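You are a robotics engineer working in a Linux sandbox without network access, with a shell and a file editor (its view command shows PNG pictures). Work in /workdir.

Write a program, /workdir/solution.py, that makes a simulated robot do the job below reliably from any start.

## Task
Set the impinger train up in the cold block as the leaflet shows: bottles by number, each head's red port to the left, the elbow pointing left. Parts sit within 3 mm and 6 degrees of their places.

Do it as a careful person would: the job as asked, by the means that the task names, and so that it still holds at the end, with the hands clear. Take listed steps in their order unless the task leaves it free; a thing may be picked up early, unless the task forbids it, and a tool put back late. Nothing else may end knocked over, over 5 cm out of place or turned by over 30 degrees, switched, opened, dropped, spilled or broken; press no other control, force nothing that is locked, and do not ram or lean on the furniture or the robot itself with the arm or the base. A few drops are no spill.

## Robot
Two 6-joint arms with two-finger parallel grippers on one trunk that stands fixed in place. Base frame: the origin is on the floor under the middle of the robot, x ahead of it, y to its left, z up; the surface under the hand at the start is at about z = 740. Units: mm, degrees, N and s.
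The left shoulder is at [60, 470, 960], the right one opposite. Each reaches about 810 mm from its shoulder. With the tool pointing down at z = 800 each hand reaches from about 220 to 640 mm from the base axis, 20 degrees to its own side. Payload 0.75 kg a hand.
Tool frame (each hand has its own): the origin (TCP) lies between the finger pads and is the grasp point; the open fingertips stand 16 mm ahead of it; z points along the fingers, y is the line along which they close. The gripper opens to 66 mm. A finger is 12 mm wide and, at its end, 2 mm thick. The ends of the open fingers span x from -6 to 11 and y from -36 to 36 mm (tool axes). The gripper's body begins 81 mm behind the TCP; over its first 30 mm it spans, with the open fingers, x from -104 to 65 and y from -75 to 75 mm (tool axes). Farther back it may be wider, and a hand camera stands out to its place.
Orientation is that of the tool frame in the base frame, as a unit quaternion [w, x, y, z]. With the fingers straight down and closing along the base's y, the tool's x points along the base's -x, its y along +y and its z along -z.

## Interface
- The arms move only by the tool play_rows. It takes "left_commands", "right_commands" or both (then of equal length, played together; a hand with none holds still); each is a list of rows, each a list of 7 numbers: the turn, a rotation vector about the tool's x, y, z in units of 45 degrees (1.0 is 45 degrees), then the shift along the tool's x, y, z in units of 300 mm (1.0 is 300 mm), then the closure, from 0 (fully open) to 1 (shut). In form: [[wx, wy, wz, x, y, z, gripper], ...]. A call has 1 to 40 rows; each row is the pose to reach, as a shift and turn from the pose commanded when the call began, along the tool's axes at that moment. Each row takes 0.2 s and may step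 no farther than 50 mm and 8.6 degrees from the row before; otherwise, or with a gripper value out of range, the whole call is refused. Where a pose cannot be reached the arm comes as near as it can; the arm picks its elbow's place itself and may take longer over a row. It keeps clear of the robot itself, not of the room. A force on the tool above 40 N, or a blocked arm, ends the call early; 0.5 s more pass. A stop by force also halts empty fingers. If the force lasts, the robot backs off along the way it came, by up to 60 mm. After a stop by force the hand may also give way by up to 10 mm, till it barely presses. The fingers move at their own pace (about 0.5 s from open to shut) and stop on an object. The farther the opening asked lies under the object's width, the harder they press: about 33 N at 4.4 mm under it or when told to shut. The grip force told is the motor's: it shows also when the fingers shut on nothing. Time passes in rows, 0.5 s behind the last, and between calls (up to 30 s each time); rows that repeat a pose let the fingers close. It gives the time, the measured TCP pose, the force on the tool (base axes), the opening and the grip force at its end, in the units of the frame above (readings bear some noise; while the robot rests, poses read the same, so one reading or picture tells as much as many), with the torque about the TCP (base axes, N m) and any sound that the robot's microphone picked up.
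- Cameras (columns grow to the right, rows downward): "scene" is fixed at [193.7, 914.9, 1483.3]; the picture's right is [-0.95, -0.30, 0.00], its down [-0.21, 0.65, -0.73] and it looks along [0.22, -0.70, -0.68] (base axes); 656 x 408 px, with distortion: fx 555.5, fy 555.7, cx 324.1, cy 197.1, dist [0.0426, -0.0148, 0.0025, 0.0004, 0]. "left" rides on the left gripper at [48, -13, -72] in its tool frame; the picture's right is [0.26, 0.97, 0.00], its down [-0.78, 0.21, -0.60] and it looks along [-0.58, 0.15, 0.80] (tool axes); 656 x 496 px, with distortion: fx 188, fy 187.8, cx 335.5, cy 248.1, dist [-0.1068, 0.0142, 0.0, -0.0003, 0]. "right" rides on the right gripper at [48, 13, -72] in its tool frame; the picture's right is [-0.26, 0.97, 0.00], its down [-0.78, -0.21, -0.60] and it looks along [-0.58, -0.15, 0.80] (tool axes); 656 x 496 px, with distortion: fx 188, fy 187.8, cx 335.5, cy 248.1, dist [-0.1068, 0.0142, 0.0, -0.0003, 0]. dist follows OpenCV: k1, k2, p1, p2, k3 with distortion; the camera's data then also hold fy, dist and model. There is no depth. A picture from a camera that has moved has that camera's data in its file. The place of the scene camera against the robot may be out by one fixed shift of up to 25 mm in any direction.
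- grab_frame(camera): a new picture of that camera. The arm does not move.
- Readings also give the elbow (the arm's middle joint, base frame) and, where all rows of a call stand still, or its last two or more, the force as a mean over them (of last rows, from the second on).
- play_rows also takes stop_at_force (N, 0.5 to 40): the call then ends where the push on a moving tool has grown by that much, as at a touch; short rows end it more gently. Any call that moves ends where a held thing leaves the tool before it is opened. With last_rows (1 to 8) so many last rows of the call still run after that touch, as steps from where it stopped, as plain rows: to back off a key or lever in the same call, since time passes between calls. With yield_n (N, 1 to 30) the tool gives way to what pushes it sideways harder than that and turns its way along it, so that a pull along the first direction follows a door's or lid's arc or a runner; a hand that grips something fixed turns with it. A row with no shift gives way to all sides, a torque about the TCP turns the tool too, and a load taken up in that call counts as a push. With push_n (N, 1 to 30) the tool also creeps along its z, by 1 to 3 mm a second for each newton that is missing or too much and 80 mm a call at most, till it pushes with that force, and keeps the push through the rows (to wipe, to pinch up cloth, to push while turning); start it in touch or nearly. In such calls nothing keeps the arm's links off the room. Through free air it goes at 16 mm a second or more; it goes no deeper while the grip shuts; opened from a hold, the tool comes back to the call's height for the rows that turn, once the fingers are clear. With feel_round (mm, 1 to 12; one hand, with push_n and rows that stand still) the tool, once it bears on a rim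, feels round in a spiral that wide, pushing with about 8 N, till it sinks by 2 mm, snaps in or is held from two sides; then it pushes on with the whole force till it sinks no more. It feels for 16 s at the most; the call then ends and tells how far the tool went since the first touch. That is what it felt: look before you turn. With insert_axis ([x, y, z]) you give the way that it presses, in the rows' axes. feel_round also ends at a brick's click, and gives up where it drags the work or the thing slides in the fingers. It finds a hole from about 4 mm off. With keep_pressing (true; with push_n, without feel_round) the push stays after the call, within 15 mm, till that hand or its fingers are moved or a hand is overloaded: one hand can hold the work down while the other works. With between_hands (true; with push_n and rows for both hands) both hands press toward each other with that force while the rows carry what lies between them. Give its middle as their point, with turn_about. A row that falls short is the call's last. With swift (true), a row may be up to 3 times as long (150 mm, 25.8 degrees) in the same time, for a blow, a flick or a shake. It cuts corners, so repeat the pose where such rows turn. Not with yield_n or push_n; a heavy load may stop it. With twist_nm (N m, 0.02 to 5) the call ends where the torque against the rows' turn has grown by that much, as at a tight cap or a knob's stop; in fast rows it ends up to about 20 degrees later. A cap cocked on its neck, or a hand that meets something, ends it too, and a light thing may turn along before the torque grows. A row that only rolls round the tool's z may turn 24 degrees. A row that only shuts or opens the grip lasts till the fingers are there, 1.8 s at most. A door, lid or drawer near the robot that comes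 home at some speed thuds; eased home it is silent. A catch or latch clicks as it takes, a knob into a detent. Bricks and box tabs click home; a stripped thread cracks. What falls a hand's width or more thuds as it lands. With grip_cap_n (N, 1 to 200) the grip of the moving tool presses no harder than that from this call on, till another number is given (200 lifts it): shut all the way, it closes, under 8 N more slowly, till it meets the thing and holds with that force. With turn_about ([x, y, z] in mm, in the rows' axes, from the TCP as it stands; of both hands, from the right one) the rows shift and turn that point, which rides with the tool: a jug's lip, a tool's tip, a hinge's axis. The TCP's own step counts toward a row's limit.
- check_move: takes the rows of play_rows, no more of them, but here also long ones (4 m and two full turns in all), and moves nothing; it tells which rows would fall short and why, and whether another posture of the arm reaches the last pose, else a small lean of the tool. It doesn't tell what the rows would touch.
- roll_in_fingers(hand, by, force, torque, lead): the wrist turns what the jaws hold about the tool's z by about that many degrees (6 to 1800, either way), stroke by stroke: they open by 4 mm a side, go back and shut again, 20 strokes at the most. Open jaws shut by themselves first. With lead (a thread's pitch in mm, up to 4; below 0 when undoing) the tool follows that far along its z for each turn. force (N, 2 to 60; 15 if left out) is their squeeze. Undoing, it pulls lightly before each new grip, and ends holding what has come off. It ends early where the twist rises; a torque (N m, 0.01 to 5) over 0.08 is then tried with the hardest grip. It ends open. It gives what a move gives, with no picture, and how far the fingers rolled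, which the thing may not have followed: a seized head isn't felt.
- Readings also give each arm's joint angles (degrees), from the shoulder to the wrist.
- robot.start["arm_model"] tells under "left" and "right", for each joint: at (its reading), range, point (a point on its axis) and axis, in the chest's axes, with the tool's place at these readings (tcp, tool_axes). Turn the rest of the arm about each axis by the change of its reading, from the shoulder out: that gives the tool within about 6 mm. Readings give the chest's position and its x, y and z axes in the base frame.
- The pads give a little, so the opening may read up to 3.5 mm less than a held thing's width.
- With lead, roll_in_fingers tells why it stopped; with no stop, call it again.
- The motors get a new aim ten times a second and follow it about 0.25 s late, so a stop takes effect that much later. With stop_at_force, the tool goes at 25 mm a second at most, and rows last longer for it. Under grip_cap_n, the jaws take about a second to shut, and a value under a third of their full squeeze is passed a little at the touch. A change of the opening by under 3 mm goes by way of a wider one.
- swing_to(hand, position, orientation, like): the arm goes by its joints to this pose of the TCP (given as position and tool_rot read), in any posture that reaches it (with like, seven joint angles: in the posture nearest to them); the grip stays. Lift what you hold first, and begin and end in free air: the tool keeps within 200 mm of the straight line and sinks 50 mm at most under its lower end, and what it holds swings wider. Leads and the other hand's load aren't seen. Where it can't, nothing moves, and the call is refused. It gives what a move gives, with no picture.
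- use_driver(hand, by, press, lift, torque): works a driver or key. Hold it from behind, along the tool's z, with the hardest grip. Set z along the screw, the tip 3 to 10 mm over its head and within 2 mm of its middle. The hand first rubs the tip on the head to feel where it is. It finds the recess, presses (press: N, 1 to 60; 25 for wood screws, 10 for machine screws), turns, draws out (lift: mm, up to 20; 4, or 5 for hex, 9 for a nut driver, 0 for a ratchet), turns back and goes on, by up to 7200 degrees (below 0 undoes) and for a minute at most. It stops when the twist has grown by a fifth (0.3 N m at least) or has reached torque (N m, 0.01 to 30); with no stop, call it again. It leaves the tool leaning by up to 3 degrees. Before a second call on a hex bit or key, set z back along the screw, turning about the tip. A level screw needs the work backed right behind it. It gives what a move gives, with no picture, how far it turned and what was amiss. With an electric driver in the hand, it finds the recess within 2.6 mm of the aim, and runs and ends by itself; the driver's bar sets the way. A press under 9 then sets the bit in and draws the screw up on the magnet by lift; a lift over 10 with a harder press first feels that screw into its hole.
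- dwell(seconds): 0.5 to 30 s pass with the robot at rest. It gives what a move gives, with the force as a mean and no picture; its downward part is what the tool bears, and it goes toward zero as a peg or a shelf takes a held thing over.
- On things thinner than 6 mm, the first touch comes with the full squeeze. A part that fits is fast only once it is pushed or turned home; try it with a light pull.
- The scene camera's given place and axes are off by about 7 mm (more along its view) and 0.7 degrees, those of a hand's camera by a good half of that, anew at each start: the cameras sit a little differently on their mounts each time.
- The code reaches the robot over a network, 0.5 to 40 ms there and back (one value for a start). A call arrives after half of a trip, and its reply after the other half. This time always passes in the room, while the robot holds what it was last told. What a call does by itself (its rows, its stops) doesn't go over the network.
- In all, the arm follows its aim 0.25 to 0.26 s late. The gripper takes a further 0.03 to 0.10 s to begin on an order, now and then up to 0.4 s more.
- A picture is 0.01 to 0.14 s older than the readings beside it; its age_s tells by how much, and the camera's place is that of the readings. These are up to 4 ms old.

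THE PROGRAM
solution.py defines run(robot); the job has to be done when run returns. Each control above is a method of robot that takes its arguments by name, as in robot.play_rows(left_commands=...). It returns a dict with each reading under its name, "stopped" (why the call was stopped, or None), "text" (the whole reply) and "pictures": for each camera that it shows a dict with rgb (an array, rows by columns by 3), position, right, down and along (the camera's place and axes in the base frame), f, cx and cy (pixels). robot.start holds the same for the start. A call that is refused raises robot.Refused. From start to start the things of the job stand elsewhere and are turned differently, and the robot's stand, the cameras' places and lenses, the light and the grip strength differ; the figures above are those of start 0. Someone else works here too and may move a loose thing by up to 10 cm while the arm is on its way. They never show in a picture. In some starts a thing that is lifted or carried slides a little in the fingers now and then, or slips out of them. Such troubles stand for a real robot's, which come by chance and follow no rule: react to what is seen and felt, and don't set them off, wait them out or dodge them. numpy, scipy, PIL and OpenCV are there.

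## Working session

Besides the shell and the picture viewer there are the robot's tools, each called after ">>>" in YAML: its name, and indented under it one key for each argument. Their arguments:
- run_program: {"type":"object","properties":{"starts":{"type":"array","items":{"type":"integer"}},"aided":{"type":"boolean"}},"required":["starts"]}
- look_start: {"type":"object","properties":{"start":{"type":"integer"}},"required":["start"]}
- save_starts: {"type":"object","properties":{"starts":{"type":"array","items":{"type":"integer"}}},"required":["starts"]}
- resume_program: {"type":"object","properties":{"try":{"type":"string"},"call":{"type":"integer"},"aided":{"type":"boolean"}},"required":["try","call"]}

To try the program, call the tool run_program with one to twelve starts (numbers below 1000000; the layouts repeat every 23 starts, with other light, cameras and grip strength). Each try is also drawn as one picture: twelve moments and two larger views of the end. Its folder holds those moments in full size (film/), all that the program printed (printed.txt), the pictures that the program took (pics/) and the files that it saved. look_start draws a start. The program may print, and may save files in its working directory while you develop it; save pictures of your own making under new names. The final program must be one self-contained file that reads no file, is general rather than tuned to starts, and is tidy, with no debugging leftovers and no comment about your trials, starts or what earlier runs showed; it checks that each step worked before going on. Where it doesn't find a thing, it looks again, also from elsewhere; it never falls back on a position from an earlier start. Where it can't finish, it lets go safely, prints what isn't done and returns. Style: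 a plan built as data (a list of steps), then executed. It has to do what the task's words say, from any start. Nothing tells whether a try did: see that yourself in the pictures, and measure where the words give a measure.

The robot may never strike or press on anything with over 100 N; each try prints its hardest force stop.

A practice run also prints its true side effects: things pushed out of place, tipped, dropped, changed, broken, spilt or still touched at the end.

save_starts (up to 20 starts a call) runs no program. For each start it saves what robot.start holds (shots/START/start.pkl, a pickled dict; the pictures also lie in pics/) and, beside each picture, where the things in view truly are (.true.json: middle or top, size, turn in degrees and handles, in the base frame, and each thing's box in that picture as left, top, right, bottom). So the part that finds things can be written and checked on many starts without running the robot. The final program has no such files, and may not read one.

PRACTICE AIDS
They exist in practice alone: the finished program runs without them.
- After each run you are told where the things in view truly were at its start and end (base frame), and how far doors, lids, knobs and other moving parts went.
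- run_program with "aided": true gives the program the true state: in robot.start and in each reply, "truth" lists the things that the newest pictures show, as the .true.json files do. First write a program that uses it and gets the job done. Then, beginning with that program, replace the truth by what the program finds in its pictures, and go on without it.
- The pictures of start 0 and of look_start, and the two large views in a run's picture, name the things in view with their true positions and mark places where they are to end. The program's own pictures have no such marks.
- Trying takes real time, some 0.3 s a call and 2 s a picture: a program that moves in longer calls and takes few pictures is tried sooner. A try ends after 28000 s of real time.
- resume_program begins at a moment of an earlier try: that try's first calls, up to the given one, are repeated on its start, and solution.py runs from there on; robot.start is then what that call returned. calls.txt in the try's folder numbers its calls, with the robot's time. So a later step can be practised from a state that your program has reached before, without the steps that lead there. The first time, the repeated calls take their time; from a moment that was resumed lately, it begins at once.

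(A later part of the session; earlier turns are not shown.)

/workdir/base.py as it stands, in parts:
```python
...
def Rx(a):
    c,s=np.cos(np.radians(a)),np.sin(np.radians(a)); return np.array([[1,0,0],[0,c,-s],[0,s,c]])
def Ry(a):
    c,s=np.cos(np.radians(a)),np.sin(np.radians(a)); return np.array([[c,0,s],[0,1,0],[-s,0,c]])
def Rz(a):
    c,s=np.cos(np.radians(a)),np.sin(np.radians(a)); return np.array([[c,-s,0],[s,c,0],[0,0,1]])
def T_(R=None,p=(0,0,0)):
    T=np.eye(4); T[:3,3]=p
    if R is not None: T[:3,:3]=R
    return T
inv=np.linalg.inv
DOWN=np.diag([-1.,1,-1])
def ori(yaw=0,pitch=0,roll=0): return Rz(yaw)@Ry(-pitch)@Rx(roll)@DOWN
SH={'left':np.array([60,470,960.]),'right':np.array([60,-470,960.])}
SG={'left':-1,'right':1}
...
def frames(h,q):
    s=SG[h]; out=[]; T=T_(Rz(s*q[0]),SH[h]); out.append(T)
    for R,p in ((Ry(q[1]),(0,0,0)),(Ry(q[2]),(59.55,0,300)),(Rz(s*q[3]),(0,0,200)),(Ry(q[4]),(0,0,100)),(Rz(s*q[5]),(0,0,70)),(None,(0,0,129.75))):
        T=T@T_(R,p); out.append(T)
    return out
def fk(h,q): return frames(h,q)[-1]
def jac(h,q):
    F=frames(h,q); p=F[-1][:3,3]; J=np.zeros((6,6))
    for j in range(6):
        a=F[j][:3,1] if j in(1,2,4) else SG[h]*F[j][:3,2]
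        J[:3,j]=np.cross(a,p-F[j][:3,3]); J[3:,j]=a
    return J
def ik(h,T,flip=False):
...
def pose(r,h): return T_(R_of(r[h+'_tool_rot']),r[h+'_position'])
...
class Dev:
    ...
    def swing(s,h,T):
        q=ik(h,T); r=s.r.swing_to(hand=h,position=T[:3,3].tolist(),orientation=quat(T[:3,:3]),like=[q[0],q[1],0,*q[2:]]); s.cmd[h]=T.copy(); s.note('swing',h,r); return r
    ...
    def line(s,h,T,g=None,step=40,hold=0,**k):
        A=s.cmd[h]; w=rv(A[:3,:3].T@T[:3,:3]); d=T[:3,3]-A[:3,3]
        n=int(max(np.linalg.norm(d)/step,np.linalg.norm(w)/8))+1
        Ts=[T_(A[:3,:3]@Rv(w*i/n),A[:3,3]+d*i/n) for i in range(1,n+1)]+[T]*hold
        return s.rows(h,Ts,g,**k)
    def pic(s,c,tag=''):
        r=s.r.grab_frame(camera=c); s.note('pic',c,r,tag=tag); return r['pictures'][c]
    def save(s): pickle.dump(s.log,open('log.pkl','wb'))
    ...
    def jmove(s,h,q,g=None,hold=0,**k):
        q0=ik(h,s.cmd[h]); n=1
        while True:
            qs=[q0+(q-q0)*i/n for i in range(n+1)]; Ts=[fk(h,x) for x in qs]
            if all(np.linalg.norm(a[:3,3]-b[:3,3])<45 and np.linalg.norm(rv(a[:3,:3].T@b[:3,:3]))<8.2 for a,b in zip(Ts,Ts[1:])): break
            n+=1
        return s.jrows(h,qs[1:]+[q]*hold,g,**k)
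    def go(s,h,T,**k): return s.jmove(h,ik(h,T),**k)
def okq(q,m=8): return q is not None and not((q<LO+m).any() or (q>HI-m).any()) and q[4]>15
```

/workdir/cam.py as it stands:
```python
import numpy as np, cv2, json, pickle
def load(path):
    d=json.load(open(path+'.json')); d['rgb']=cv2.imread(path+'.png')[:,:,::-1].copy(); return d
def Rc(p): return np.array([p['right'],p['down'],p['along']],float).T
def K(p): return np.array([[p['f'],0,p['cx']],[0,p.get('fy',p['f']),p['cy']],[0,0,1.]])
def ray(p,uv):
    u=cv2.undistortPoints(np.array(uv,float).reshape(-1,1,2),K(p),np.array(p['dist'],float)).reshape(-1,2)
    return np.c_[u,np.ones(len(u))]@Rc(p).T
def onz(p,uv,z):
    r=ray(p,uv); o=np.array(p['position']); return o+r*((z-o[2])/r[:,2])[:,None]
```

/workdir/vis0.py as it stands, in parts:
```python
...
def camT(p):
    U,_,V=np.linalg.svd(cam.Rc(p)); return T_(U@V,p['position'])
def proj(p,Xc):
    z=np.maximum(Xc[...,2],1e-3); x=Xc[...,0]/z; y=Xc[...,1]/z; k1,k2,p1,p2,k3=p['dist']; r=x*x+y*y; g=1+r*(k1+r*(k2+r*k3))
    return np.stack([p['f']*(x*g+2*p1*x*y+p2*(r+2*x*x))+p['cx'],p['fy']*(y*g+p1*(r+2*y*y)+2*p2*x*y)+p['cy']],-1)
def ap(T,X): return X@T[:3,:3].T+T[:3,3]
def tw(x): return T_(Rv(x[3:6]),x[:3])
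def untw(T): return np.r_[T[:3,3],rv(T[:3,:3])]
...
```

```bash
cd /workdir; cat > a5.py <<'E'
from vis0 import *
for h in SH:
    X=[]
    for s in range(23):
        d=pickle.load(open(f'shots/{s}/start.pkl','rb')); m=d['arm_model'][h]; X.append(untw(inv(fk(h,np.array(m['at'])[[0,1,3,4,5,6]]))@camT(d['pictures'][h])))
    print(h,np.mean(X,0),np.std(X,0)); 
    globals()['M'+h]=tw(np.mean(X,0))
    print([(round(pickle.load(open(f'shots/{s}/start.pkl','rb'))['pictures'][h]['f']),) for s in range(0,23,3)])
MOUNT={'left':Mleft,'right':Mright}; pickle.dump(MOUNT,open('mount.pkl','wb'))
O=pickle.load(open('blockfit2.pkl','rb'))
def grav(h,q):
    F=frames(h,q); tau=np.zeros(6)
    for k,m,c in ((1,.8,(10,0,200)),(2,.32,(0,0,110)),(3,.41,(0,0,50)),(4,.12,(0,0,40)),(5,.6,(-10,0,30))):
        p=ap(F[k],np.array(c,float))
        for j in range(k+1):
            a=F[j][:3,1] if j in(1,2,4) else SG[h]*F[j][:3,2]
            tau[j]+=np.cross(p-F[j][:3,3],[0,0,-9.81*m])@a/1000
    return tau
if __name__=='__main__':
  for run,V in O.items():
    for h in SH:
        W=[v for v in V if v['h']==h and v['rms']<.25]
        for v in W: v['qr']=ik(h,camT(v['p'])@inv(MOUNT[h])); v['tau']=grav(h,v['qr']); v['L']=np.linalg.cholesky(inv(inv(v['info'])+np.diag([.1,.1,.1,.03,.03,.03])**2)).T
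        def E(x,v,mode):
            dq=x[:6]+x[12:18]*v['tau']*(mode>0)+x[18:24]*np.tanh(v['tau']/.03)*(mode>1)+x[24:30]*(v['qr']-[0,30,70,0,80,0])/90*(mode>2)
            return untw(inv(v['T'])@inv(fk(h,v['qr']+dq)@MOUNT[h]@tw(x[6:12]))@v['B']@tw([x[30],x[31],x[33],0,0,x[32]]))
        for mode in range(4):
            s=least_squares(lambda x:np.r_[np.concatenate([v['L']@E(x,v,mode) for v in W]),x/np.r_[[3]*6,[3]*3,[.4]*3,[1]*6,[.5]*6,[1]*6,.4,.4,.4,1]],np.zeros(34),loss='soft_l1',x_scale=1.,max_nfev=15)
            R=np.array([E(s.x,v,mode) for v in W]); x=s.x
            print(run,h,len(W),mode,'cost %.0f'%s.cost,'res',np.median(abs(R),0)*1.48)
            if mode==2: print('    off',x[:6],'cam',x[6:12],'flex',x[13:18],'play',x[19:24])
E
time python3 a5.py
```

```text
left [ 48.51 -12.68 -72.55 -31.21 -24.    72.38] [0.97 0.73 0.12 0.06 0.05 0.05]
[(188,), (188,), (188,), (188,), (188,), (188,), (188,), (188,)]
right [ 48.17  12.92 -73.32 -25.73 -33.4  100.83] [0.45 0.39 0.16 0.06 0.06 0.05]
[(188,), (188,), (188,), (188,), (188,), (188,), (188,), (188,)]
006_start4 left 29 0 cost 313 res [0.34 0.45 0.29 0.64 0.16 0.09]
006_start4 left 29 1 cost 751 res [0.6  0.65 0.44 0.51 0.75 0.19]
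006_start4 left 29 2 cost 620 res [0.54 0.51 0.4  0.64 0.82 0.09]
    off [-0.02  0.05 -0.03  1.35 -0.96  0.75] cam [-0.49  0.11  0.23 -0.43 -0.39 -0.69] flex [ 0.05 -0.01  0.1  -0.19 -0.01] play [ 0.05 -0.03  0.   -0.05 -0.37]
006_start4 left 29 3 cost 804 res [0.9  0.66 0.6  0.58 1.1  0.15]
006_start4 right 23 0 cost 473 res [0.29 0.42 0.44 0.32 0.2  0.12]
006_start4 right 23 1 cost 558 res [0.49 0.45 0.45 0.32 0.11 0.15]
006_start4 right 23 2 cost 1044 res [0.84 1.59 0.55 0.6  0.76 0.39]
    off [ 0.23  0.03 -0.05  0.62 -0.37  0.5 ] cam [-0.01 -0.1  -0.07  0.42 -0.32  0.4 ] flex [ 0.05 -0.16  0.07 -0.05  0.  ] play [ 0.03 -0.05  0.23 -0.36  0.02]
006_start4 right 23 3 cost 575 res [0.35 0.72 0.47 0.5  0.21 0.17]
006_start27 left 30 0 cost 1229 res [1.12 1.32 1.06 0.67 0.32 0.45]
006_start27 left 30 1 cost 1224 res [1.24 1.11 1.03 0.52 0.44 0.42]
006_start27 left 30 2 cost 2354 res [2.34 2.8  1.6  0.76 1.61 0.92]
    off [ 0.17 -0.02 -0.02  0.69 -0.18  0.34] cam [ 0.05 -0.01 -0.02  0.12  0.36 -0.21] flex [-0.01 -0.06  0.04  0.01 -0.  ] play [-0.02 -0.02  0.2  -0.04 -0.  ]
006_start27 left 30 3 cost 1275 res [1.17 1.24 1.03 0.69 0.55 0.39]
006_start27 right 14 0 cost 560 res [1.96 0.73 0.61 0.52 0.34 0.37]
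006_start27 right 14 1 cost 1206 res [4.28 2.52 1.5  0.56 0.76 0.88]
006_start27 right 14 2 cost 1223 res [4.45 2.58 1.63 0.53 0.77 0.88]
    off [ 0.34  0.05 -0.11  0.35 -0.3   0.21] cam [ 0.02  0.06  0.07 -0.4  -0.01  0.24] flex [ 0.15 -0.44  0.02 -0.09 -0.  ] play [ 0.05 -0.11  0.1  -0.3  -0.02]
006_start27 right 14 3 cost 1293 res [5.68 2.58 1.63 0.46 0.77 1.02]
006_start22 left 26 0 cost 702 res [1.2  0.84 0.83 0.62 0.32 0.26]
006_start22 left 26 1 cost 787 res [1.15 1.18 0.79 0.71 0.51 0.23]
006_start22 left 26 2 cost 922 res [1.12 1.49 1.3  0.82 0.7  0.27]
    off [-0.69 -0.08 -0.01  1.55  0.07 -1.07] cam [ 0.15 -0.   -0.09  0.64 -0.32  0.92] flex [-0.06  0.22  0.07  0.08  0.  ] play [-0.08 -0.01  0.17  0.08  0.04]
006_start22 left 26 3 cost 764 res [1.09 0.84 0.7  0.77 0.58 0.24]
006_start22 right 24 0 cost 822 res [1.11 1.03 1.61 0.37 0.59 0.37]
006_start22 right 24 1 cost 789 res [1.1  1.18 1.43 0.41 0.67 0.38]
006_start22 right 24 2 cost 750 res [1.09 1.46 0.97 0.44 0.52 0.32]
    off [ 0.58 -0.45 -0.05 -1.03 -1.73  1.2 ] cam [ 0.77 -0.8  -1.38  0.43  0.16  0.74] flex [0.05 0.39 0.26 0.55 0.  ] play [-0.42 -0.05  0.12 -0.67 -0.07]
006_start22 right 24 3 cost 767 res [0.99 1.08 0.94 0.46 0.61 0.33]
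real	0m30.059s
user	0m30.054s
sys	0m0.184s
```

```bash
cd /workdir; cat > a6.py <<'E'
from vis0 import *
for h in SH:
    for s in range(0,23,3):
        d=pickle.load(open(f'shots/{s}/start.pkl','rb')); m=d['arm_model'][h]; print(h,s,untw(inv(fk(h,np.array(m['at'])[[0,1,3,4,5,6]]))@camT(d['pictures'][h])),m['at'][0])
O=pickle.load(open('blockfit2.pkl','rb'))
for run,V in O.items():
  for h in SH:
    W=[v for v in V if v['h']==h]
    A=np.vstack([np.c_[v['Tr'][:3,:3],np.eye(3)] for v in W]); b=np.concatenate([camT(v['p'])[:3,3]-v['Tr'][:3,3] for v in W]); x=np.linalg.lstsq(A,b)[0]; print(run,h,x,np.std(A@x-b))
E
python3 a6.py
```

```text
left 0 [ 47.28 -12.62 -72.62 -31.09 -23.98  72.42] 34.77
left 3 [ 49.34 -13.47 -72.42 -31.31 -24.03  72.35] 49.98
left 6 [ 47.5  -11.74 -72.6  -31.24 -23.97  72.41] 41.64
left 9 [ 48.31 -13.79 -72.49 -31.19 -23.98  72.34] 54.41
left 12 [ 49.48 -12.19 -72.54 -31.19 -23.92  72.37] 41.27
left 15 [ 47.75 -11.52 -72.59 -31.17 -24.    72.29] 52.59
left 18 [ 47.84 -11.87 -72.59 -31.23 -23.84  72.32] 52.28
left 21 [ 49.26 -12.3  -72.57 -31.27 -24.01  72.42] 50.06
right 0 [ 48.61  12.42 -73.27 -25.58 -33.44 100.86] 63.2
right 3 [ 48.08  13.42 -73.42 -25.85 -33.43 100.81] 54.28
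right 6 [ 48.33  12.05 -73.54 -25.73 -33.33 100.88] 54.19
right 9 [ 48.69  13.09 -73.29 -25.71 -33.4  100.8 ] 34.79
right 12 [ 47.71  13.19 -73.14 -25.72 -33.33 100.81] 42.53
right 15 [ 47.98  12.54 -73.27 -25.69 -33.42 100.76] 50.25
right 18 [ 47.9   12.35 -73.25 -25.75 -33.24 100.76] 38.81
right 21 [ 47.84  13.12 -73.26 -25.77 -33.39 100.88] 51.61
006_start4 left [ 48.33 -12.78 -72.32   1.11   0.67   0.27] 0.13342864377741506
006_start4 right [ 48.27  12.8  -72.4   -0.19  -0.59   1.04] 0.18049465391496852
006_start27 left [ 48.38 -12.79 -72.46   0.37  -1.32   0.12] 0.16217304488036932
006_start27 right [ 48.35  12.84 -72.1   -0.67   0.31   1.44] 0.15970001063110653
006_start22 left [ 48.33 -12.75 -72.32  -1.01   0.68   0.28] 0.20555279690363293
006_start22 right [ 48.28  12.8  -72.44   0.58   0.06   0.91] 0.2003885268344057
```

```bash
cd /workdir; cat > a5.py <<'E'
from vis0 import *
MOUNT={'left':tw([48.33,-12.79,-72.33,-31.2,-23.98,72.39]),'right':tw([48.33,12.79,-72.33,-25.72,-33.39,100.82])}
O=pickle.load(open('blockfit2.pkl','rb'))
def grav(h,q):
    F=frames(h,q); tau=np.zeros(6)
    for k,m,c in ((1,.8,(10,0,200)),(2,.32,(0,0,110)),(3,.41,(0,0,50)),(4,.12,(0,0,40)),(5,.6,(-10,0,30))):
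        p=ap(F[k],np.array(c,float))
        for j in range(k+1):
            a=F[j][:3,1] if j in(1,2,4) else SG[h]*F[j][:3,2]
            tau[j]+=np.cross(p-F[j][:3,3],[0,0,-9.81*m])@a/1000
    return tau
if __name__=='__main__':
  for run,V in O.items():
    for h in SH:
        W=[v for v in V if v['h']==h]
        off=np.mean([camT(v['p'])[:3,3]-(v['Tr']@MOUNT[h])[:3,3] for v in W],0); qp=None
        for v in W:
            v['qr']=ik(h,T_(None,-off)@camT(v['p'])@inv(MOUNT[h])); v['tau']=grav(h,v['qr']); v['L']=np.linalg.cholesky(inv(inv(v['info'])+np.diag([.1,.1,.1,.03,.03,.03])**2)).T
            v['dir']=np.zeros(6) if qp is None else np.tanh((v['qr']-qp)/1); qp=v['qr']
        W=[v for v in W if v['rms']<.3]
        def E(x,v):
            dq=x[:6]+x[12:18]*v['tau']+x[18:24]*np.tanh(v['tau']/.05)+x[24:30]*(v['qr']-[0,30,70,0,80,0])/90+x[36:42]*v['dir']
            return untw(inv(v['T'])@inv(fk(h,v['qr']+dq)@MOUNT[h]@tw(x[6:12]))@v['B']@tw(x[30:36]))
        N=42
        x0=np.zeros(N)
        for rep in range(2):
          for v in W: v['r']=E(x0,v); v['J']=np.array([(E(x0+e*.01,v)-v['r'])/.01 for e in np.eye(N)]).T
          for mode in ('','g','gp','gd','gs','gb','gpdsb'):
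            if rep==0 and mode!='g': continue
            sd=np.r_[[3]*6,[3]*3,[.4]*3,[1 if 'g' in mode else 1e-4]*6,[.5 if 'p' in mode else 1e-4]*6,[1 if 's' in mode else 1e-4]*6,.4,.4,1,[.5 if 'b' in mode else 1e-4]*2,.4,[.5 if 'd' in mode else 1e-4]*6]
            x=x0*0; w=np.ones(len(W))
            for it in range(15):
                A=np.vstack([wi*v['L']@v['J'] for v,wi in zip(W,w)]+[np.diag(1/sd)]); b=np.concatenate([wi*v['L']@(v['J']@x0-v['r']) for v,wi in zip(W,w)]+[x*0])
                x=np.linalg.lstsq(A,b)[0]; R=np.array([v['r']+v['J']@(x-x0) for v in W]); c=np.array([np.linalg.norm(v['L']@r) for v,r in zip(W,R)]); w=1/np.sqrt(1+(c/4)**2)
            if rep==0: x0=x; continue
            print(run,h,len(W),'%6s'%mode,'chi %.1f'%np.median(c),'res',np.median(abs(R),0)*1.48)
            if mode=='gpdsb': print('    off',x[:6],'cam',x[6:12],'flex',x[13:17],'play',x[19:24],'\n     scale',x[24:30],'dir',x[36:42],'base',x[30:36])
E
time python3 a5.py
```

```text
006_start4 left 29        chi 7.2 res [0.38 0.41 0.28 0.57 0.2  0.09]
006_start4 left 29      g chi 6.7 res [0.38 0.33 0.31 0.55 0.2  0.1 ]
006_start4 left 29     gp chi 6.6 res [0.37 0.31 0.32 0.51 0.18 0.08]
006_start4 left 29     gd chi 6.0 res [0.35 0.36 0.32 0.5  0.18 0.07]
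006_start4 left 29     gs chi 6.6 res [0.33 0.31 0.36 0.55 0.2  0.11]
006_start4 left 29     gb chi 6.2 res [0.3  0.46 0.41 0.66 0.12 0.1 ]
006_start4 left 29  gpdsb chi 5.6 res [0.26 0.4  0.35 0.54 0.11 0.07]
    off [-0.16 -0.58  0.62  1.21 -1.18  0.93] cam [-3.03 -2.77  4.81 -0.32 -0.1  -0.04] flex [ 0.04 -0.07 -0.07  0.37] play [-0.02  0.02 -0.02 -0.02  0.08] 
     scale [ 0.24 -0.32 -0.24 -0.87 -0.01  0.  ] dir [ 0.01  0.   -0.02 -0.02 -0.03 -0.05] base [ 0.73  0.84 -0.26  0.23  0.46 -0.29]
006_start4 right 23        chi 6.4 res [0.27 0.35 0.46 0.28 0.16 0.1 ]
006_start4 right 23      g chi 5.9 res [0.4  0.44 0.36 0.32 0.14 0.11]
006_start4 right 23     gp chi 5.3 res [0.31 0.44 0.37 0.33 0.15 0.11]
006_start4 right 23     gd chi 6.2 res [0.29 0.42 0.35 0.31 0.14 0.11]
006_start4 right 23     gs chi 5.5 res [0.32 0.37 0.29 0.36 0.16 0.13]
006_start4 right 23     gb chi 5.7 res [0.37 0.41 0.38 0.3  0.14 0.11]
006_start4 right 23  gpdsb chi 4.8 res [0.26 0.32 0.36 0.39 0.13 0.13]
    off [ 0.23  0.45  1.15  0.47 -1.69  1.18] cam [-0.95 -1.14 -1.33  0.3   0.1   0.12] flex [-0.05 -0.24 -1.24  0.12] play [ 0.01  0.03  0.04 -0.2   0.42] 
     scale [ 0.09 -0.28 -0.73 -1.09 -0.25 -0.09] dir [-0.    0.01 -0.01 -0.02 -0.   -0.05] base [-0.52  0.47 -0.61  0.03 -0.15  0.31]
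006_start27 left 30        chi 23.7 res [1.05 1.26 1.21 0.74 0.53 0.43]
006_start27 left 30      g chi 25.6 res [1.12 1.32 1.09 0.55 0.35 0.56]
006_start27 left 30     gp chi 25.1 res [1.12 1.25 1.01 0.61 0.39 0.55]
006_start27 left 30     gd chi 19.3 res [1.55 0.9  1.19 0.57 0.33 0.22]
006_start27 left 30     gs chi 23.8 res [1.03 1.09 1.01 0.48 0.3  0.63]
006_start27 left 30     gb chi 24.2 res [1.26 1.47 1.09 0.67 0.28 0.56]
006_start27 left 30  gpdsb chi 16.9 res [1.09 0.63 1.1  0.57 0.22 0.29]
    off [ 0.41 -0.5   1.86  1.28 -1.58  1.3 ] cam [ 3.3   1.22 -1.94  0.09 -0.11 -0.18] flex [ 0.05 -0.43  0.83  1.72] play [-0.01  0.05 -0.01 -0.01  0.36] 
     scale [-1.05 -1.42 -1.11 -0.86  0.1  -0.04] dir [-0.06 -0.04 -0.14 -0.13 -0.15 -0.42] base [ 0.4   0.43 -0.53 -0.03  0.32  0.08]
006_start27 right 20        chi 23.2 res [1.96 1.13 0.91 0.45 0.43 0.5 ]
006_start27 right 20      g chi 21.6 res [1.63 1.72 0.78 0.41 0.39 0.41]
006_start27 right 20     gp chi 22.6 res [1.61 1.95 0.76 0.51 0.48 0.33]
006_start27 right 20     gd chi 16.2 res [0.98 1.43 0.4  0.29 0.15 0.28]
006_start27 right 20     gs chi 28.2 res [1.91 1.16 0.56 0.47 0.35 0.24]
006_start27 right 20     gb chi 22.4 res [1.75 1.69 0.59 0.43 0.56 0.33]
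006_start27 right 20  gpdsb chi 12.1 res [0.81 0.55 0.58 0.33 0.14 0.22]
    off [ 0.85 -0.09  1.75  0.56 -0.97  0.81] cam [ 0.42  2.54  1.57 -0.4   0.09  0.08] flex [ 0.07 -0.47  0.38  0.4 ] play [-0.    0.05 -0.06 -1.03  0.58] 
     scale [-1.06 -1.78 -0.77 -1.23 -0.09 -0.37] dir [-0.1   0.   -0.04 -0.25 -0.27 -0.2 ] base [-0.27  0.24 -0.23 -0.26 -0.03  0.12]
006_start22 left 30        chi 13.7 res [0.95 0.74 0.81 0.47 0.27 0.28]
006_start22 left 30      g chi 13.3 res [0.72 0.61 0.94 0.49 0.2  0.27]
006_start22 left 30     gp chi 12.9 res [0.75 0.64 0.87 0.45 0.24 0.27]
006_start22 left 30     gd chi 10.8 res [0.71 0.61 0.54 0.43 0.16 0.12]
006_start22 left 30     gs chi 11.6 res [0.8  0.63 0.67 0.5  0.15 0.3 ]
006_start22 left 30     gb chi 12.5 res [0.87 0.68 0.9  0.51 0.1  0.27]
006_start22 left 30  gpdsb chi 9.5 res [0.51 0.76 0.52 0.41 0.14 0.12]
    off [-0.47  0.52  0.58  1.97  0.31 -2.94] cam [ 1.45  2.87 -5.21  0.35 -0.11 -0.04] flex [-0.03 -0.17 -0.04  0.7 ] play [ 0.01  0.02 -0.05 -0.22  0.02] 
     scale [-0.7  -0.78 -0.8  -0.62 -0.69  0.03] dir [-0.02 -0.05 -0.11 -0.07 -0.06 -0.17] base [ 0.   -0.05  0.07  0.09 -0.11  0.44]
006_start22 right 24        chi 11.9 res [0.88 0.76 0.6  0.53 0.21 0.24]
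006_start22 right 24      g chi 12.3 res [0.89 0.77 0.56 0.49 0.25 0.24]
006_start22 right 24     gp chi 12.0 res [0.77 0.79 0.55 0.46 0.26 0.22]
006_start22 right 24     gd chi 9.6 res [0.8  0.72 0.65 0.52 0.26 0.16]
006_start22 right 24     gs chi 12.0 res [0.77 0.89 0.6  0.47 0.26 0.27]
006_start22 right 24     gb chi 12.5 res [0.91 0.79 0.56 0.41 0.24 0.24]
006_start22 right 24  gpdsb chi 6.6 res [0.56 0.34 0.42 0.39 0.2  0.12]
    off [ 0.81 -2.31  0.03 -1.04 -2.26  1.88] cam [ 1.04 -0.74 -6.04 -0.04  0.42  0.34] flex [ 0.35  0.18 -0.21 -0.07] play [-0.06  0.    0.14 -0.1   0.27] 
     scale [-0.49 -3.2  -0.34 -0.21 -0.47 -0.12] dir [-0.1  -0.06 -0.18 -0.28 -0.16 -0.06] base [-0.49  0.53 -0.69 -0.25  0.19  0.33]
real	0m2.589s
user	0m2.552s
sys	0m0.195s
```

```bash
cd /workdir
cat > e2.py <<'E'
def run(robot):
    D=Dev(robot)
    try: body(D)
    except SystemExit: pass
    finally: D.save()
def body(D):
    rng=np.random.default_rng(0)
    D.swing('right',T_(ori(20),[300,-400,1000]))
    D.swing('left',T_(ori(-30),[400,300,1000]))
    tr=D.r.start['truth']
    def views(h,c,n,dist,zmin,tag,spread=(0,0,0),side=(-10,30),pit=(-15,50)):
        k=0;qs=[]
        for it in range(4000):
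            cc=np.array(c,float)+rng.uniform(-1,1,3)*spread
            y0=np.degrees(np.arctan2(cc[1]-SH[h][1],cc[0]-60))
            R=Rz(y0)@Ry(-rng.uniform(*pit))@Rx(rng.uniform(-20,20))@Rz(rng.uniform(-160,160))@DOWN
            T=T_(R,cc-R[:,2]*rng.uniform(*dist)-R[:,0]*rng.uniform(*side)); q=ik(h,T)
            if not okq(q) or T[2,3]<zmin or abs(q[3])>60 or T[0,3]>700: continue
            if min((T@[x,y,-81,1])[2] for x in(-104,90) for y in(-75,75))<zmin+5: continue
            qs.append(q)
            if len(qs)==n: break
        q=ik(h,D.cmd[h]); first=True
        while qs:
            i=int(np.argmin([np.abs(x-q).max() for x in qs])); q=qs.pop(i)
            if first and zmin<890:
                T=fk(h,q); T[2,3]=max(T[2,3],930)
                if okq(ik(h,T),0): D.go(h,T)
            first=False
            D.jmove(h,q,hold=3); D.pic(h,tag)
        T=D.cmd[h].copy(); T[2,3]=max(930,T[2,3])
        if okq(ik(h,T),0): D.go(h,T)
    B=[t for t in tr if t['name']=='cold block'][0]['centre']
    views('left',[B[0],B[1],790],16,(100,220),900,'block',(30,60,0))
    for t in tr:
        if 'red imp' in t['name'] or 'yellow' in t['name'] or ('ice' in t['name'] and t['centre'][0]<600): views('left',np.array(t['centre'])+[0,0,20],5,(60,110),880,t['name'],pit=(0,55))
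    D.go('left',T_(ori(-30),[350,450,1000]))
    D.go('right',T_(ori(20),[400,-200,1000]))
    views('right',[B[0],B[1],790],16,(100,250),900,'block',(30,60,0))
    for t in tr:
        if 'head' in t['name'] and t['tilt']==0: views('right',np.array(t['centre'])+[0,0,35],8,(40,80),890,'rackhead',pit=(0,60))
        elif 'head' in t['name'] and t['centre'][0]<350: views('right',t['centre'],7,(80,120),860,'head',pit=(-10,30))
        elif t['name'] in('bridge tube','inlet elbow','drying tube') and t['centre'][1]<-300: views('right',t['centre'],7,(45,80),t['foot_top_z'][1]+40,t['name'],pit=(0,55))
    D.go('right',T_(ori(20),[300,-400,1000]))
    # hand shape
    D.go('right',T_(Rz(75)@Ry(-80)@DOWN,[290,-170,1090]),hold=3)
    for yaw in (-20,-60,-105,-150,-195):
        D.go('left',T_(ori(yaw),[340,40,980]),hold=3); D.pic('right','hand%d'%yaw)
    D.go('left',T_(ori(-105),[340,40,980]))
    for g in (0,.25,.5,.75,1):
        D.line('left',D.cmd['left'],g=g,hold=5); D.pic('left','grip'); D.pic('right','grip')
E
cat base.py e2.py > solution.py
```

```text
(no output)
```

>>> run_program:
  starts: [6]
  aided: true

```text
start 6: the program ran to its end; ended at 305 s after 249 calls; force stops 0; side effects: none; picture: runs/007_start6/film.png
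truly, at the start (base frame, mm): cold block middle [514.0, 92.0, 763.0], turned 37.0 degrees; red impinger bottle middle [373.0, 337.0, 790.0], turned 175.0 degrees; yellow impinger bottle middle [479.0, 328.0, 790.0], turned -89.0 degrees; green impinger bottle middle [399.0, 438.0, 790.0], turned -174.0 degrees; purple impinger bottle middle [469.0, 488.0, 790.0], turned 149.0 degrees; impinger head middle [307.0, -69.0, 756.0], turned 164.0 degrees; impinger head middle [434.0, -102.0, 804.0], turned -95.0 degrees; impinger head middle [508.0, -108.0, 804.0], turned -95.0 degrees; impinger head middle [581.0, -115.0, 804.0], turned -95.0 degrees; bridge tube middle [577.0, -327.0, 765.0], turned 25.0 degrees; bridge tube middle [731.0, -168.0, 765.0], turned 52.0 degrees; bridge tube middle [740.0, -275.0, 765.0], turned 172.0 degrees; inlet elbow middle [342.0, -309.0, 759.0], turned -14.0 degrees; drying tube middle [486.0, -341.0, 780.0], turned 61.0 degrees; ice pack middle [537.0, 360.0, 777.0], turned -92.0 degrees; ice pack middle [690.0, 470.0, 777.0], turned 161.0 degrees
truly, at the end (base frame, mm): cold block middle [514.0, 92.0, 763.0], turned 37.0 degrees; red impinger bottle middle [373.0, 337.0, 790.0], turned 175.0 degrees; yellow impinger bottle middle [479.0, 328.0, 790.0], turned -89.0 degrees; green impinger bottle middle [399.0, 438.0, 790.0], turned -174.0 degrees; purple impinger bottle middle [469.0, 488.0, 790.0], turned 149.0 degrees; impinger head middle [307.0, -69.0, 756.0], turned 164.0 degrees; impinger head middle [434.0, -102.0, 804.0], turned -95.0 degrees; impinger head middle [509.0, -109.0, 804.0], turned -105.0 degrees; impinger head middle [581.0, -115.0, 804.0], turned -95.0 degrees; bridge tube middle [577.0, -327.0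, 765.0], turned 25.0 degrees; bridge tube middle [731.0, -168.0, 765.0], turned 52.0 degrees; bridge tube middle [740.0, -275.0, 765.0], turned 172.0 degrees; inlet elbow middle [342.0, -309.0, 759.0], turned -14.0 degrees; drying tube middle [486.0, -341.0, 780.0], turned 61.0 degrees; ice pack middle [537.0, 360.0, 777.0], turned -92.0 degrees; ice pack middle [690.0, 470.0, 777.0], turned 161.0 degrees
```

```bash
cd /workdir; cat > a7.py <<'E'
from vis0 import *
import sys
L=pickle.load(open('runs/007_start6/log.pkl','rb'))
def look(p,c,half,S=300):
    T=camT(p); n=np.array(c)-T[:3,3]; d=np.linalg.norm(n); n/=d; r=np.cross(n,[0,0,1]); r/=np.linalg.norm(r); dn=np.cross(n,r)
    u,v=np.meshgrid(*[np.linspace(-half,half,S)]*2); X=np.array(c)+u[...,None]*r+v[...,None]*dn
    uv=proj(p,ap(inv(T),X)).astype(np.float32); return cv2.remap(p['rgb'][:,:,::-1],uv[...,0],uv[...,1],cv2.INTER_CUBIC)
if __name__=='__main__':
  rows=[]
  for tag,c,half in (('head',(307,-69,756),70),('rackhead',(434,-102,830),55),('bridge tube',(577,-327,765),45),('inlet elbow',(342,-309,759),35),('drying tube',(486,-341,780),55)):
    rows.append(np.hstack([look(e['st']['pictures'][e['h']],c,half,270) for e in L if e.get('tag')==tag][:7]))
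  cv2.imwrite('v/a.png',np.vstack(rows))
E
python3 a7.py
```

```text
(no output)
```

View /workdir/v/a.png

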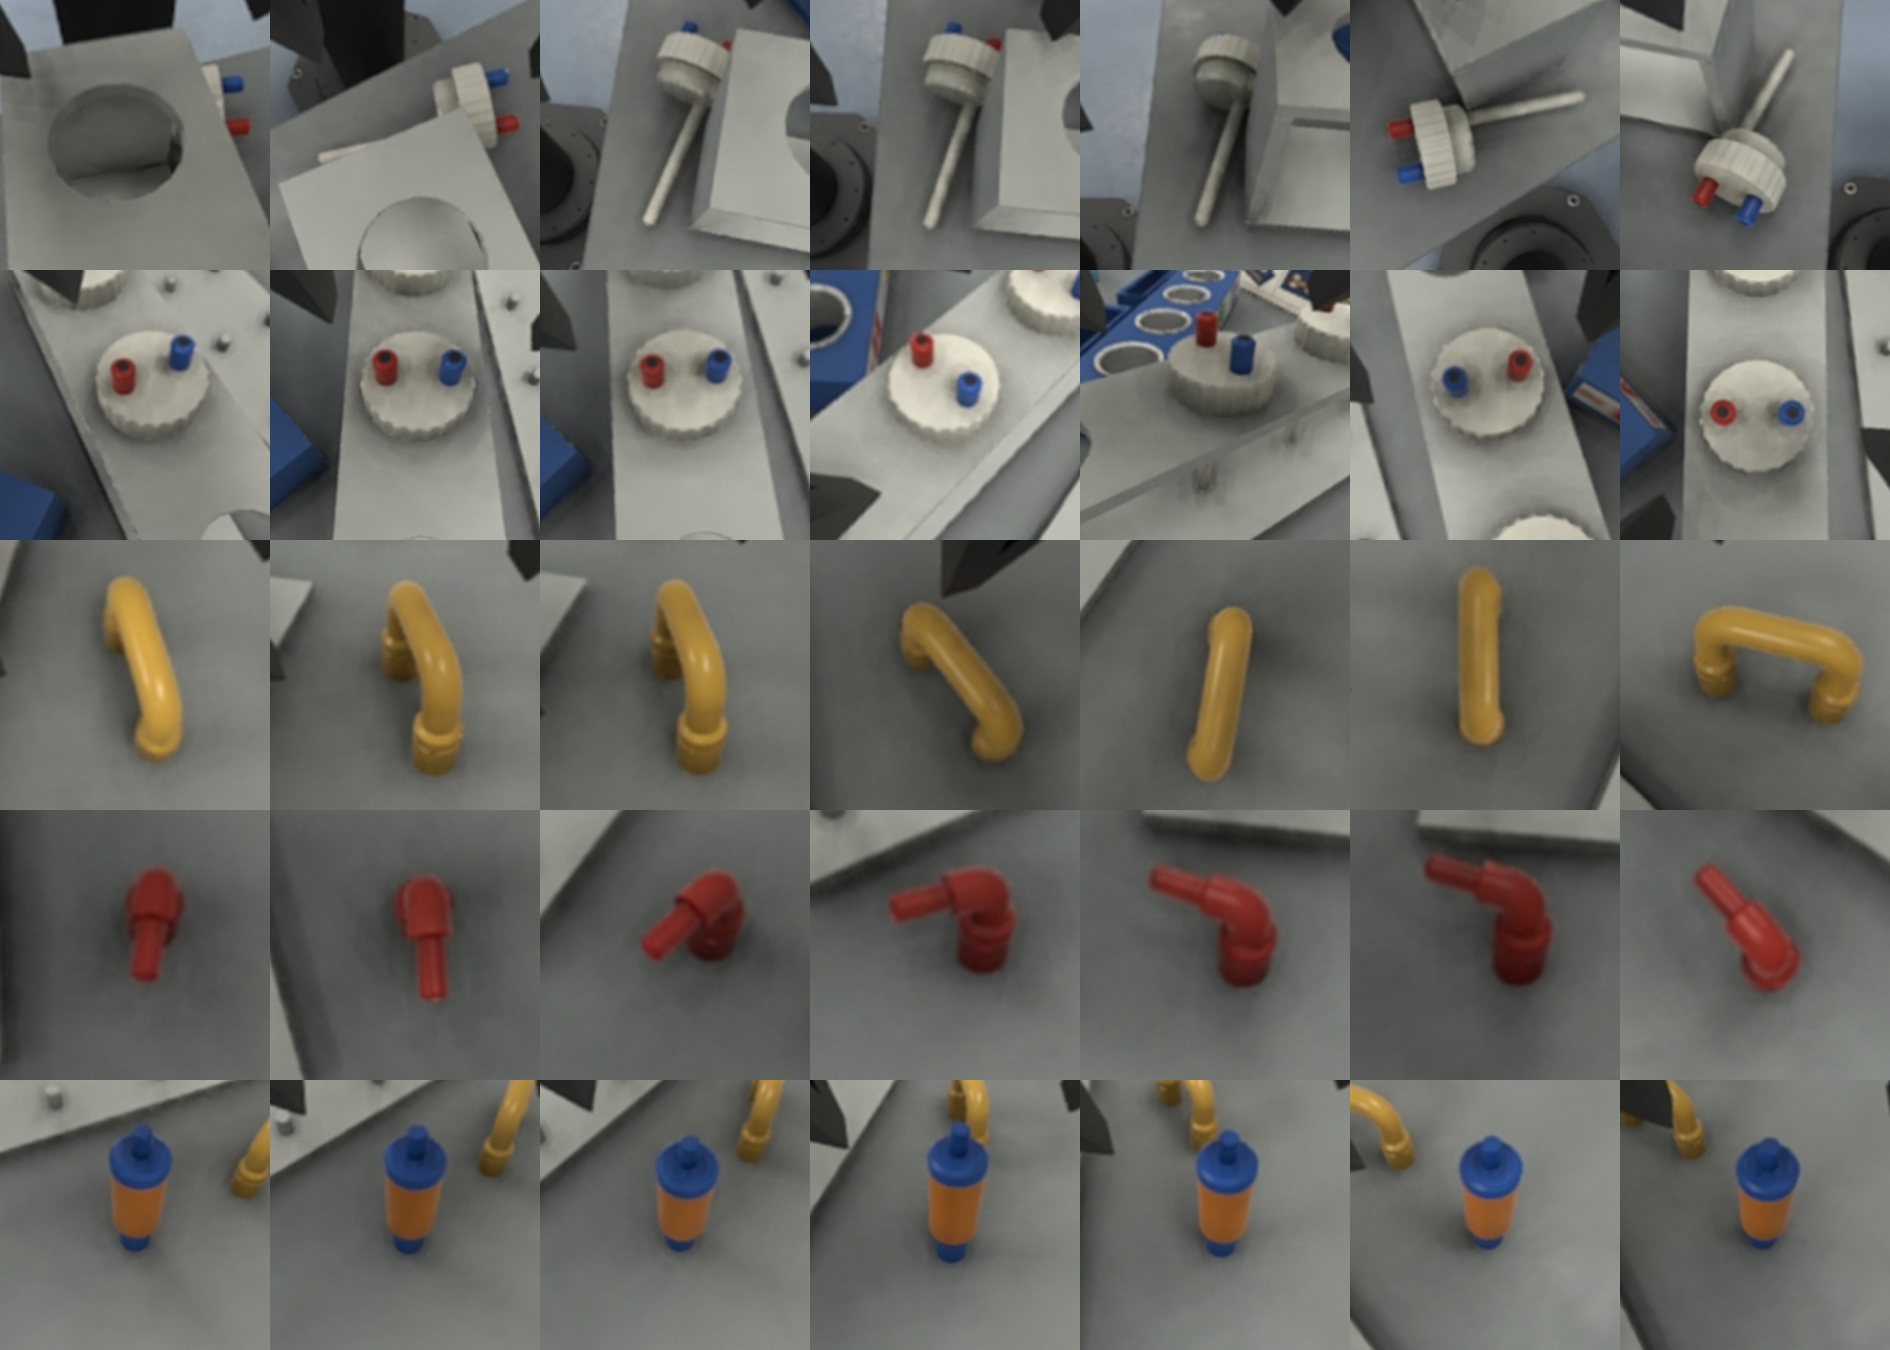

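```bash
cd /workdir; cat > a8.py <<'E'
from vis0 import *
L=pickle.load(open('runs/007_start6/log.pkl','rb'))
ims=[]
for e in L:
    if e.get('tag','').startswith('hand'):
        p=e['st']['pictures']['right']; Tl=pose(e['st'],'left'); c=ap(inv(Tl),camT(p)[:3,3]); print(e['tag'],c)
        ax=0 if abs(c[0])<abs(c[1]) else 1
        S=600;u,v=np.meshgrid(np.linspace(-150,150,S),np.linspace(-250,50,S)); X=np.zeros((S,S,3)); X[...,ax]=u; X[...,2]=v
        uv=proj(p,ap(inv(camT(p))@Tl,X)).astype(np.float32); im=cv2.remap(p['rgb'][:,:,::-1],uv[...,0],uv[...,1],cv2.INTER_CUBIC)
        im=(255*(im/255.)**.55).astype(np.uint8)
        for k in range(0,600,100): im[k,::4]=(0,255,0); im[::4,k]=(0,255,0)
        cv2.putText(im,'xy'[ax]+e['tag'],(5,20),0,.6,(0,255,255),1); ims.append(im)
ims.append(ims[0]*0)
cv2.imwrite('v/a.png',np.vstack([np.hstack(ims[:3]),np.hstack(ims[3:])]))
E
python3 a8.py
```

```text
hand-20 [ -23.63 -293.63  -82.56]
hand-60 [-204.36 -212.05  -86.12]
hand-105 [-295.34   -5.78  -86.12]
hand-150 [-213.72  204.3   -88.78]
hand-195 [ -7.01 295.94 -88.77]
```

View /workdir/v/a.png

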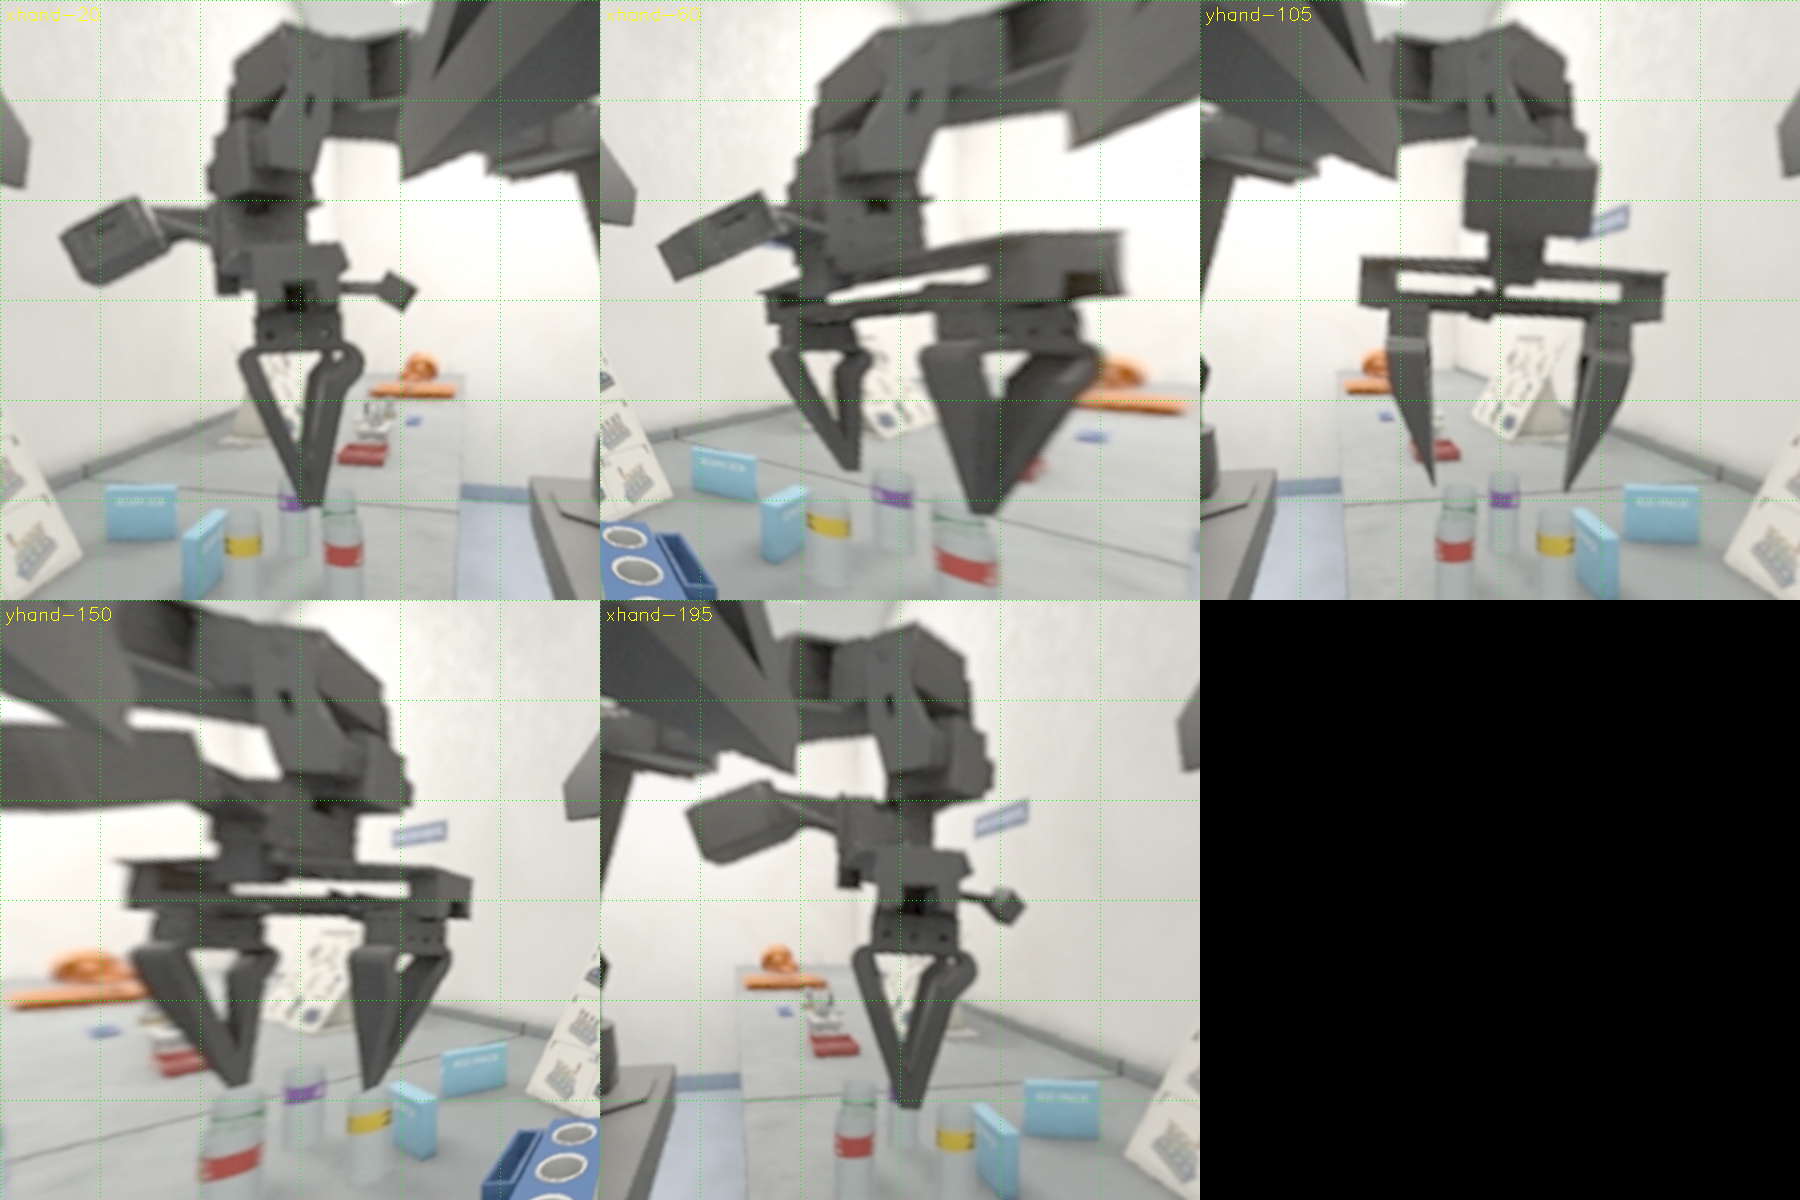

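```bash
cd /workdir
cat > a9.py <<'E'
from vis0 import *
from a5 import grav
for run in ('007_start6','006_start4','006_start27','006_start22'):
  L=pickle.load(open(f'runs/{run}/log.pkl','rb'))
  for h in SH:
    R=[];qp=None
    for e in L:
        if e['kind']!='rows' or e['h']!=h: continue
        q=ik(h,pose(e['st'],h)); qc=ik(h,e['cmd'][h]); w=np.r_[e['st'][h+'_contact_force'],np.array(e['st'][h+'_wrist_torque'])*1000]
        if qp is not None: R.append((q-qc,jac(h,q).T@w/1000,grav(h,q),qc-qp))
        qp=qc
    d,t,g,m=[np.array(x) for x in zip(*R)]
    print(run,h,len(d))
    out=[]
    for j in range(6):
        A=np.c_[t[:,j],g[:,j],np.ones(len(d))]; x=np.linalg.lstsq(A,d[:,j])[0]; r1=np.std(A@x-d[:,j])
        k=abs(m[:,j])>4; A=np.c_[np.sign(m[k,j]),g[k,j],np.ones(k.sum())]; y=np.linalg.lstsq(A,d[k,j])[0]
        out.append(np.r_[x,r1,y,np.std(A@y-d[k,j])])
    if run<'006_start3' and h=='left' or run=='007_start6': print(np.array(out))
print('cols: deg/Nm, deg/grav, const, res | fric, deg/grav, const, res'); print(g.mean(0),g.std(0))
E
python3 a9.py
```

```text
007_start6 left 49
[[ 0.27  0.    0.07  0.2  -0.14  0.    0.02  0.19]
 [ 0.17  0.11  0.38  0.54 -0.58  0.21 -0.25  0.3 ]
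 [ 0.22 -0.17  0.99  0.48 -0.35  0.14  0.08  0.42]
 [ 0.25  1.   -0.01  0.3  -0.18  0.61 -0.05  0.31]
 [ 0.    0.59  0.02  0.34 -0.2   0.47 -0.05  0.24]
 [ 5.33  3.37 -0.01  0.39 -0.4   9.62 -0.04  0.27]]
007_start6 right 82
[[ 0.18  0.   -0.    0.27 -0.23  0.    0.01  0.17]
 [-0.1   0.07  0.8   0.74 -0.76  0.13  0.36  0.27]
 [ 0.29  0.14 -0.    0.41 -0.45  0.1   0.19  0.42]
 [-0.04  1.19  0.    0.26 -0.14  0.84  0.01  0.24]
 [-0.02  0.81 -0.11  0.31 -0.11  0.6  -0.08  0.31]
 [ 5.2   3.98 -0.01  0.35 -0.32  4.67 -0.05  0.31]]
006_start4 left 31
006_start4 right 26
006_start27 left 31
[[ 0.13  0.    0.02  0.26 -0.21  0.   -0.02  0.12]
 [-0.17 -0.13  2.19  0.66 -0.79  0.12  0.29  0.14]
 [ 0.37  1.78 -5.73  0.3  -0.63  0.86 -2.49  0.22]
 [-0.93  1.65  0.03  0.4  -0.4   1.02  0.03  0.28]
 [-0.08  1.81 -0.09  0.26 -0.22  1.42 -0.04  0.21]
 [ 8.3   6.33 -0.11  0.34 -0.52  5.84 -0.09  0.21]]
006_start27 right 26
006_start22 left 30
[[ 0.18  0.    0.06  0.24 -0.13  0.    0.07  0.19]
 [-0.46 -0.12  2.31  0.77 -0.79  0.14  0.13  0.35]
 [ 0.32  1.1  -3.43  0.74 -0.56  0.33 -0.68  0.67]
 [-0.19  1.84 -0.09  0.38 -0.35  0.81 -0.12  0.26]
 [-0.03  2.25 -0.32  0.43 -0.27  1.64 -0.29  0.35]
 [ 5.72  1.51  0.08  0.33 -0.45  1.54  0.13  0.29]]
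006_start22 right 26
cols: deg/Nm, deg/grav, const, res | fric, deg/grav, const, res
[ 0.    6.61  3.51 -0.01  0.19  0.  ] [0.   1.29 0.1  0.17 0.1  0.02]
```

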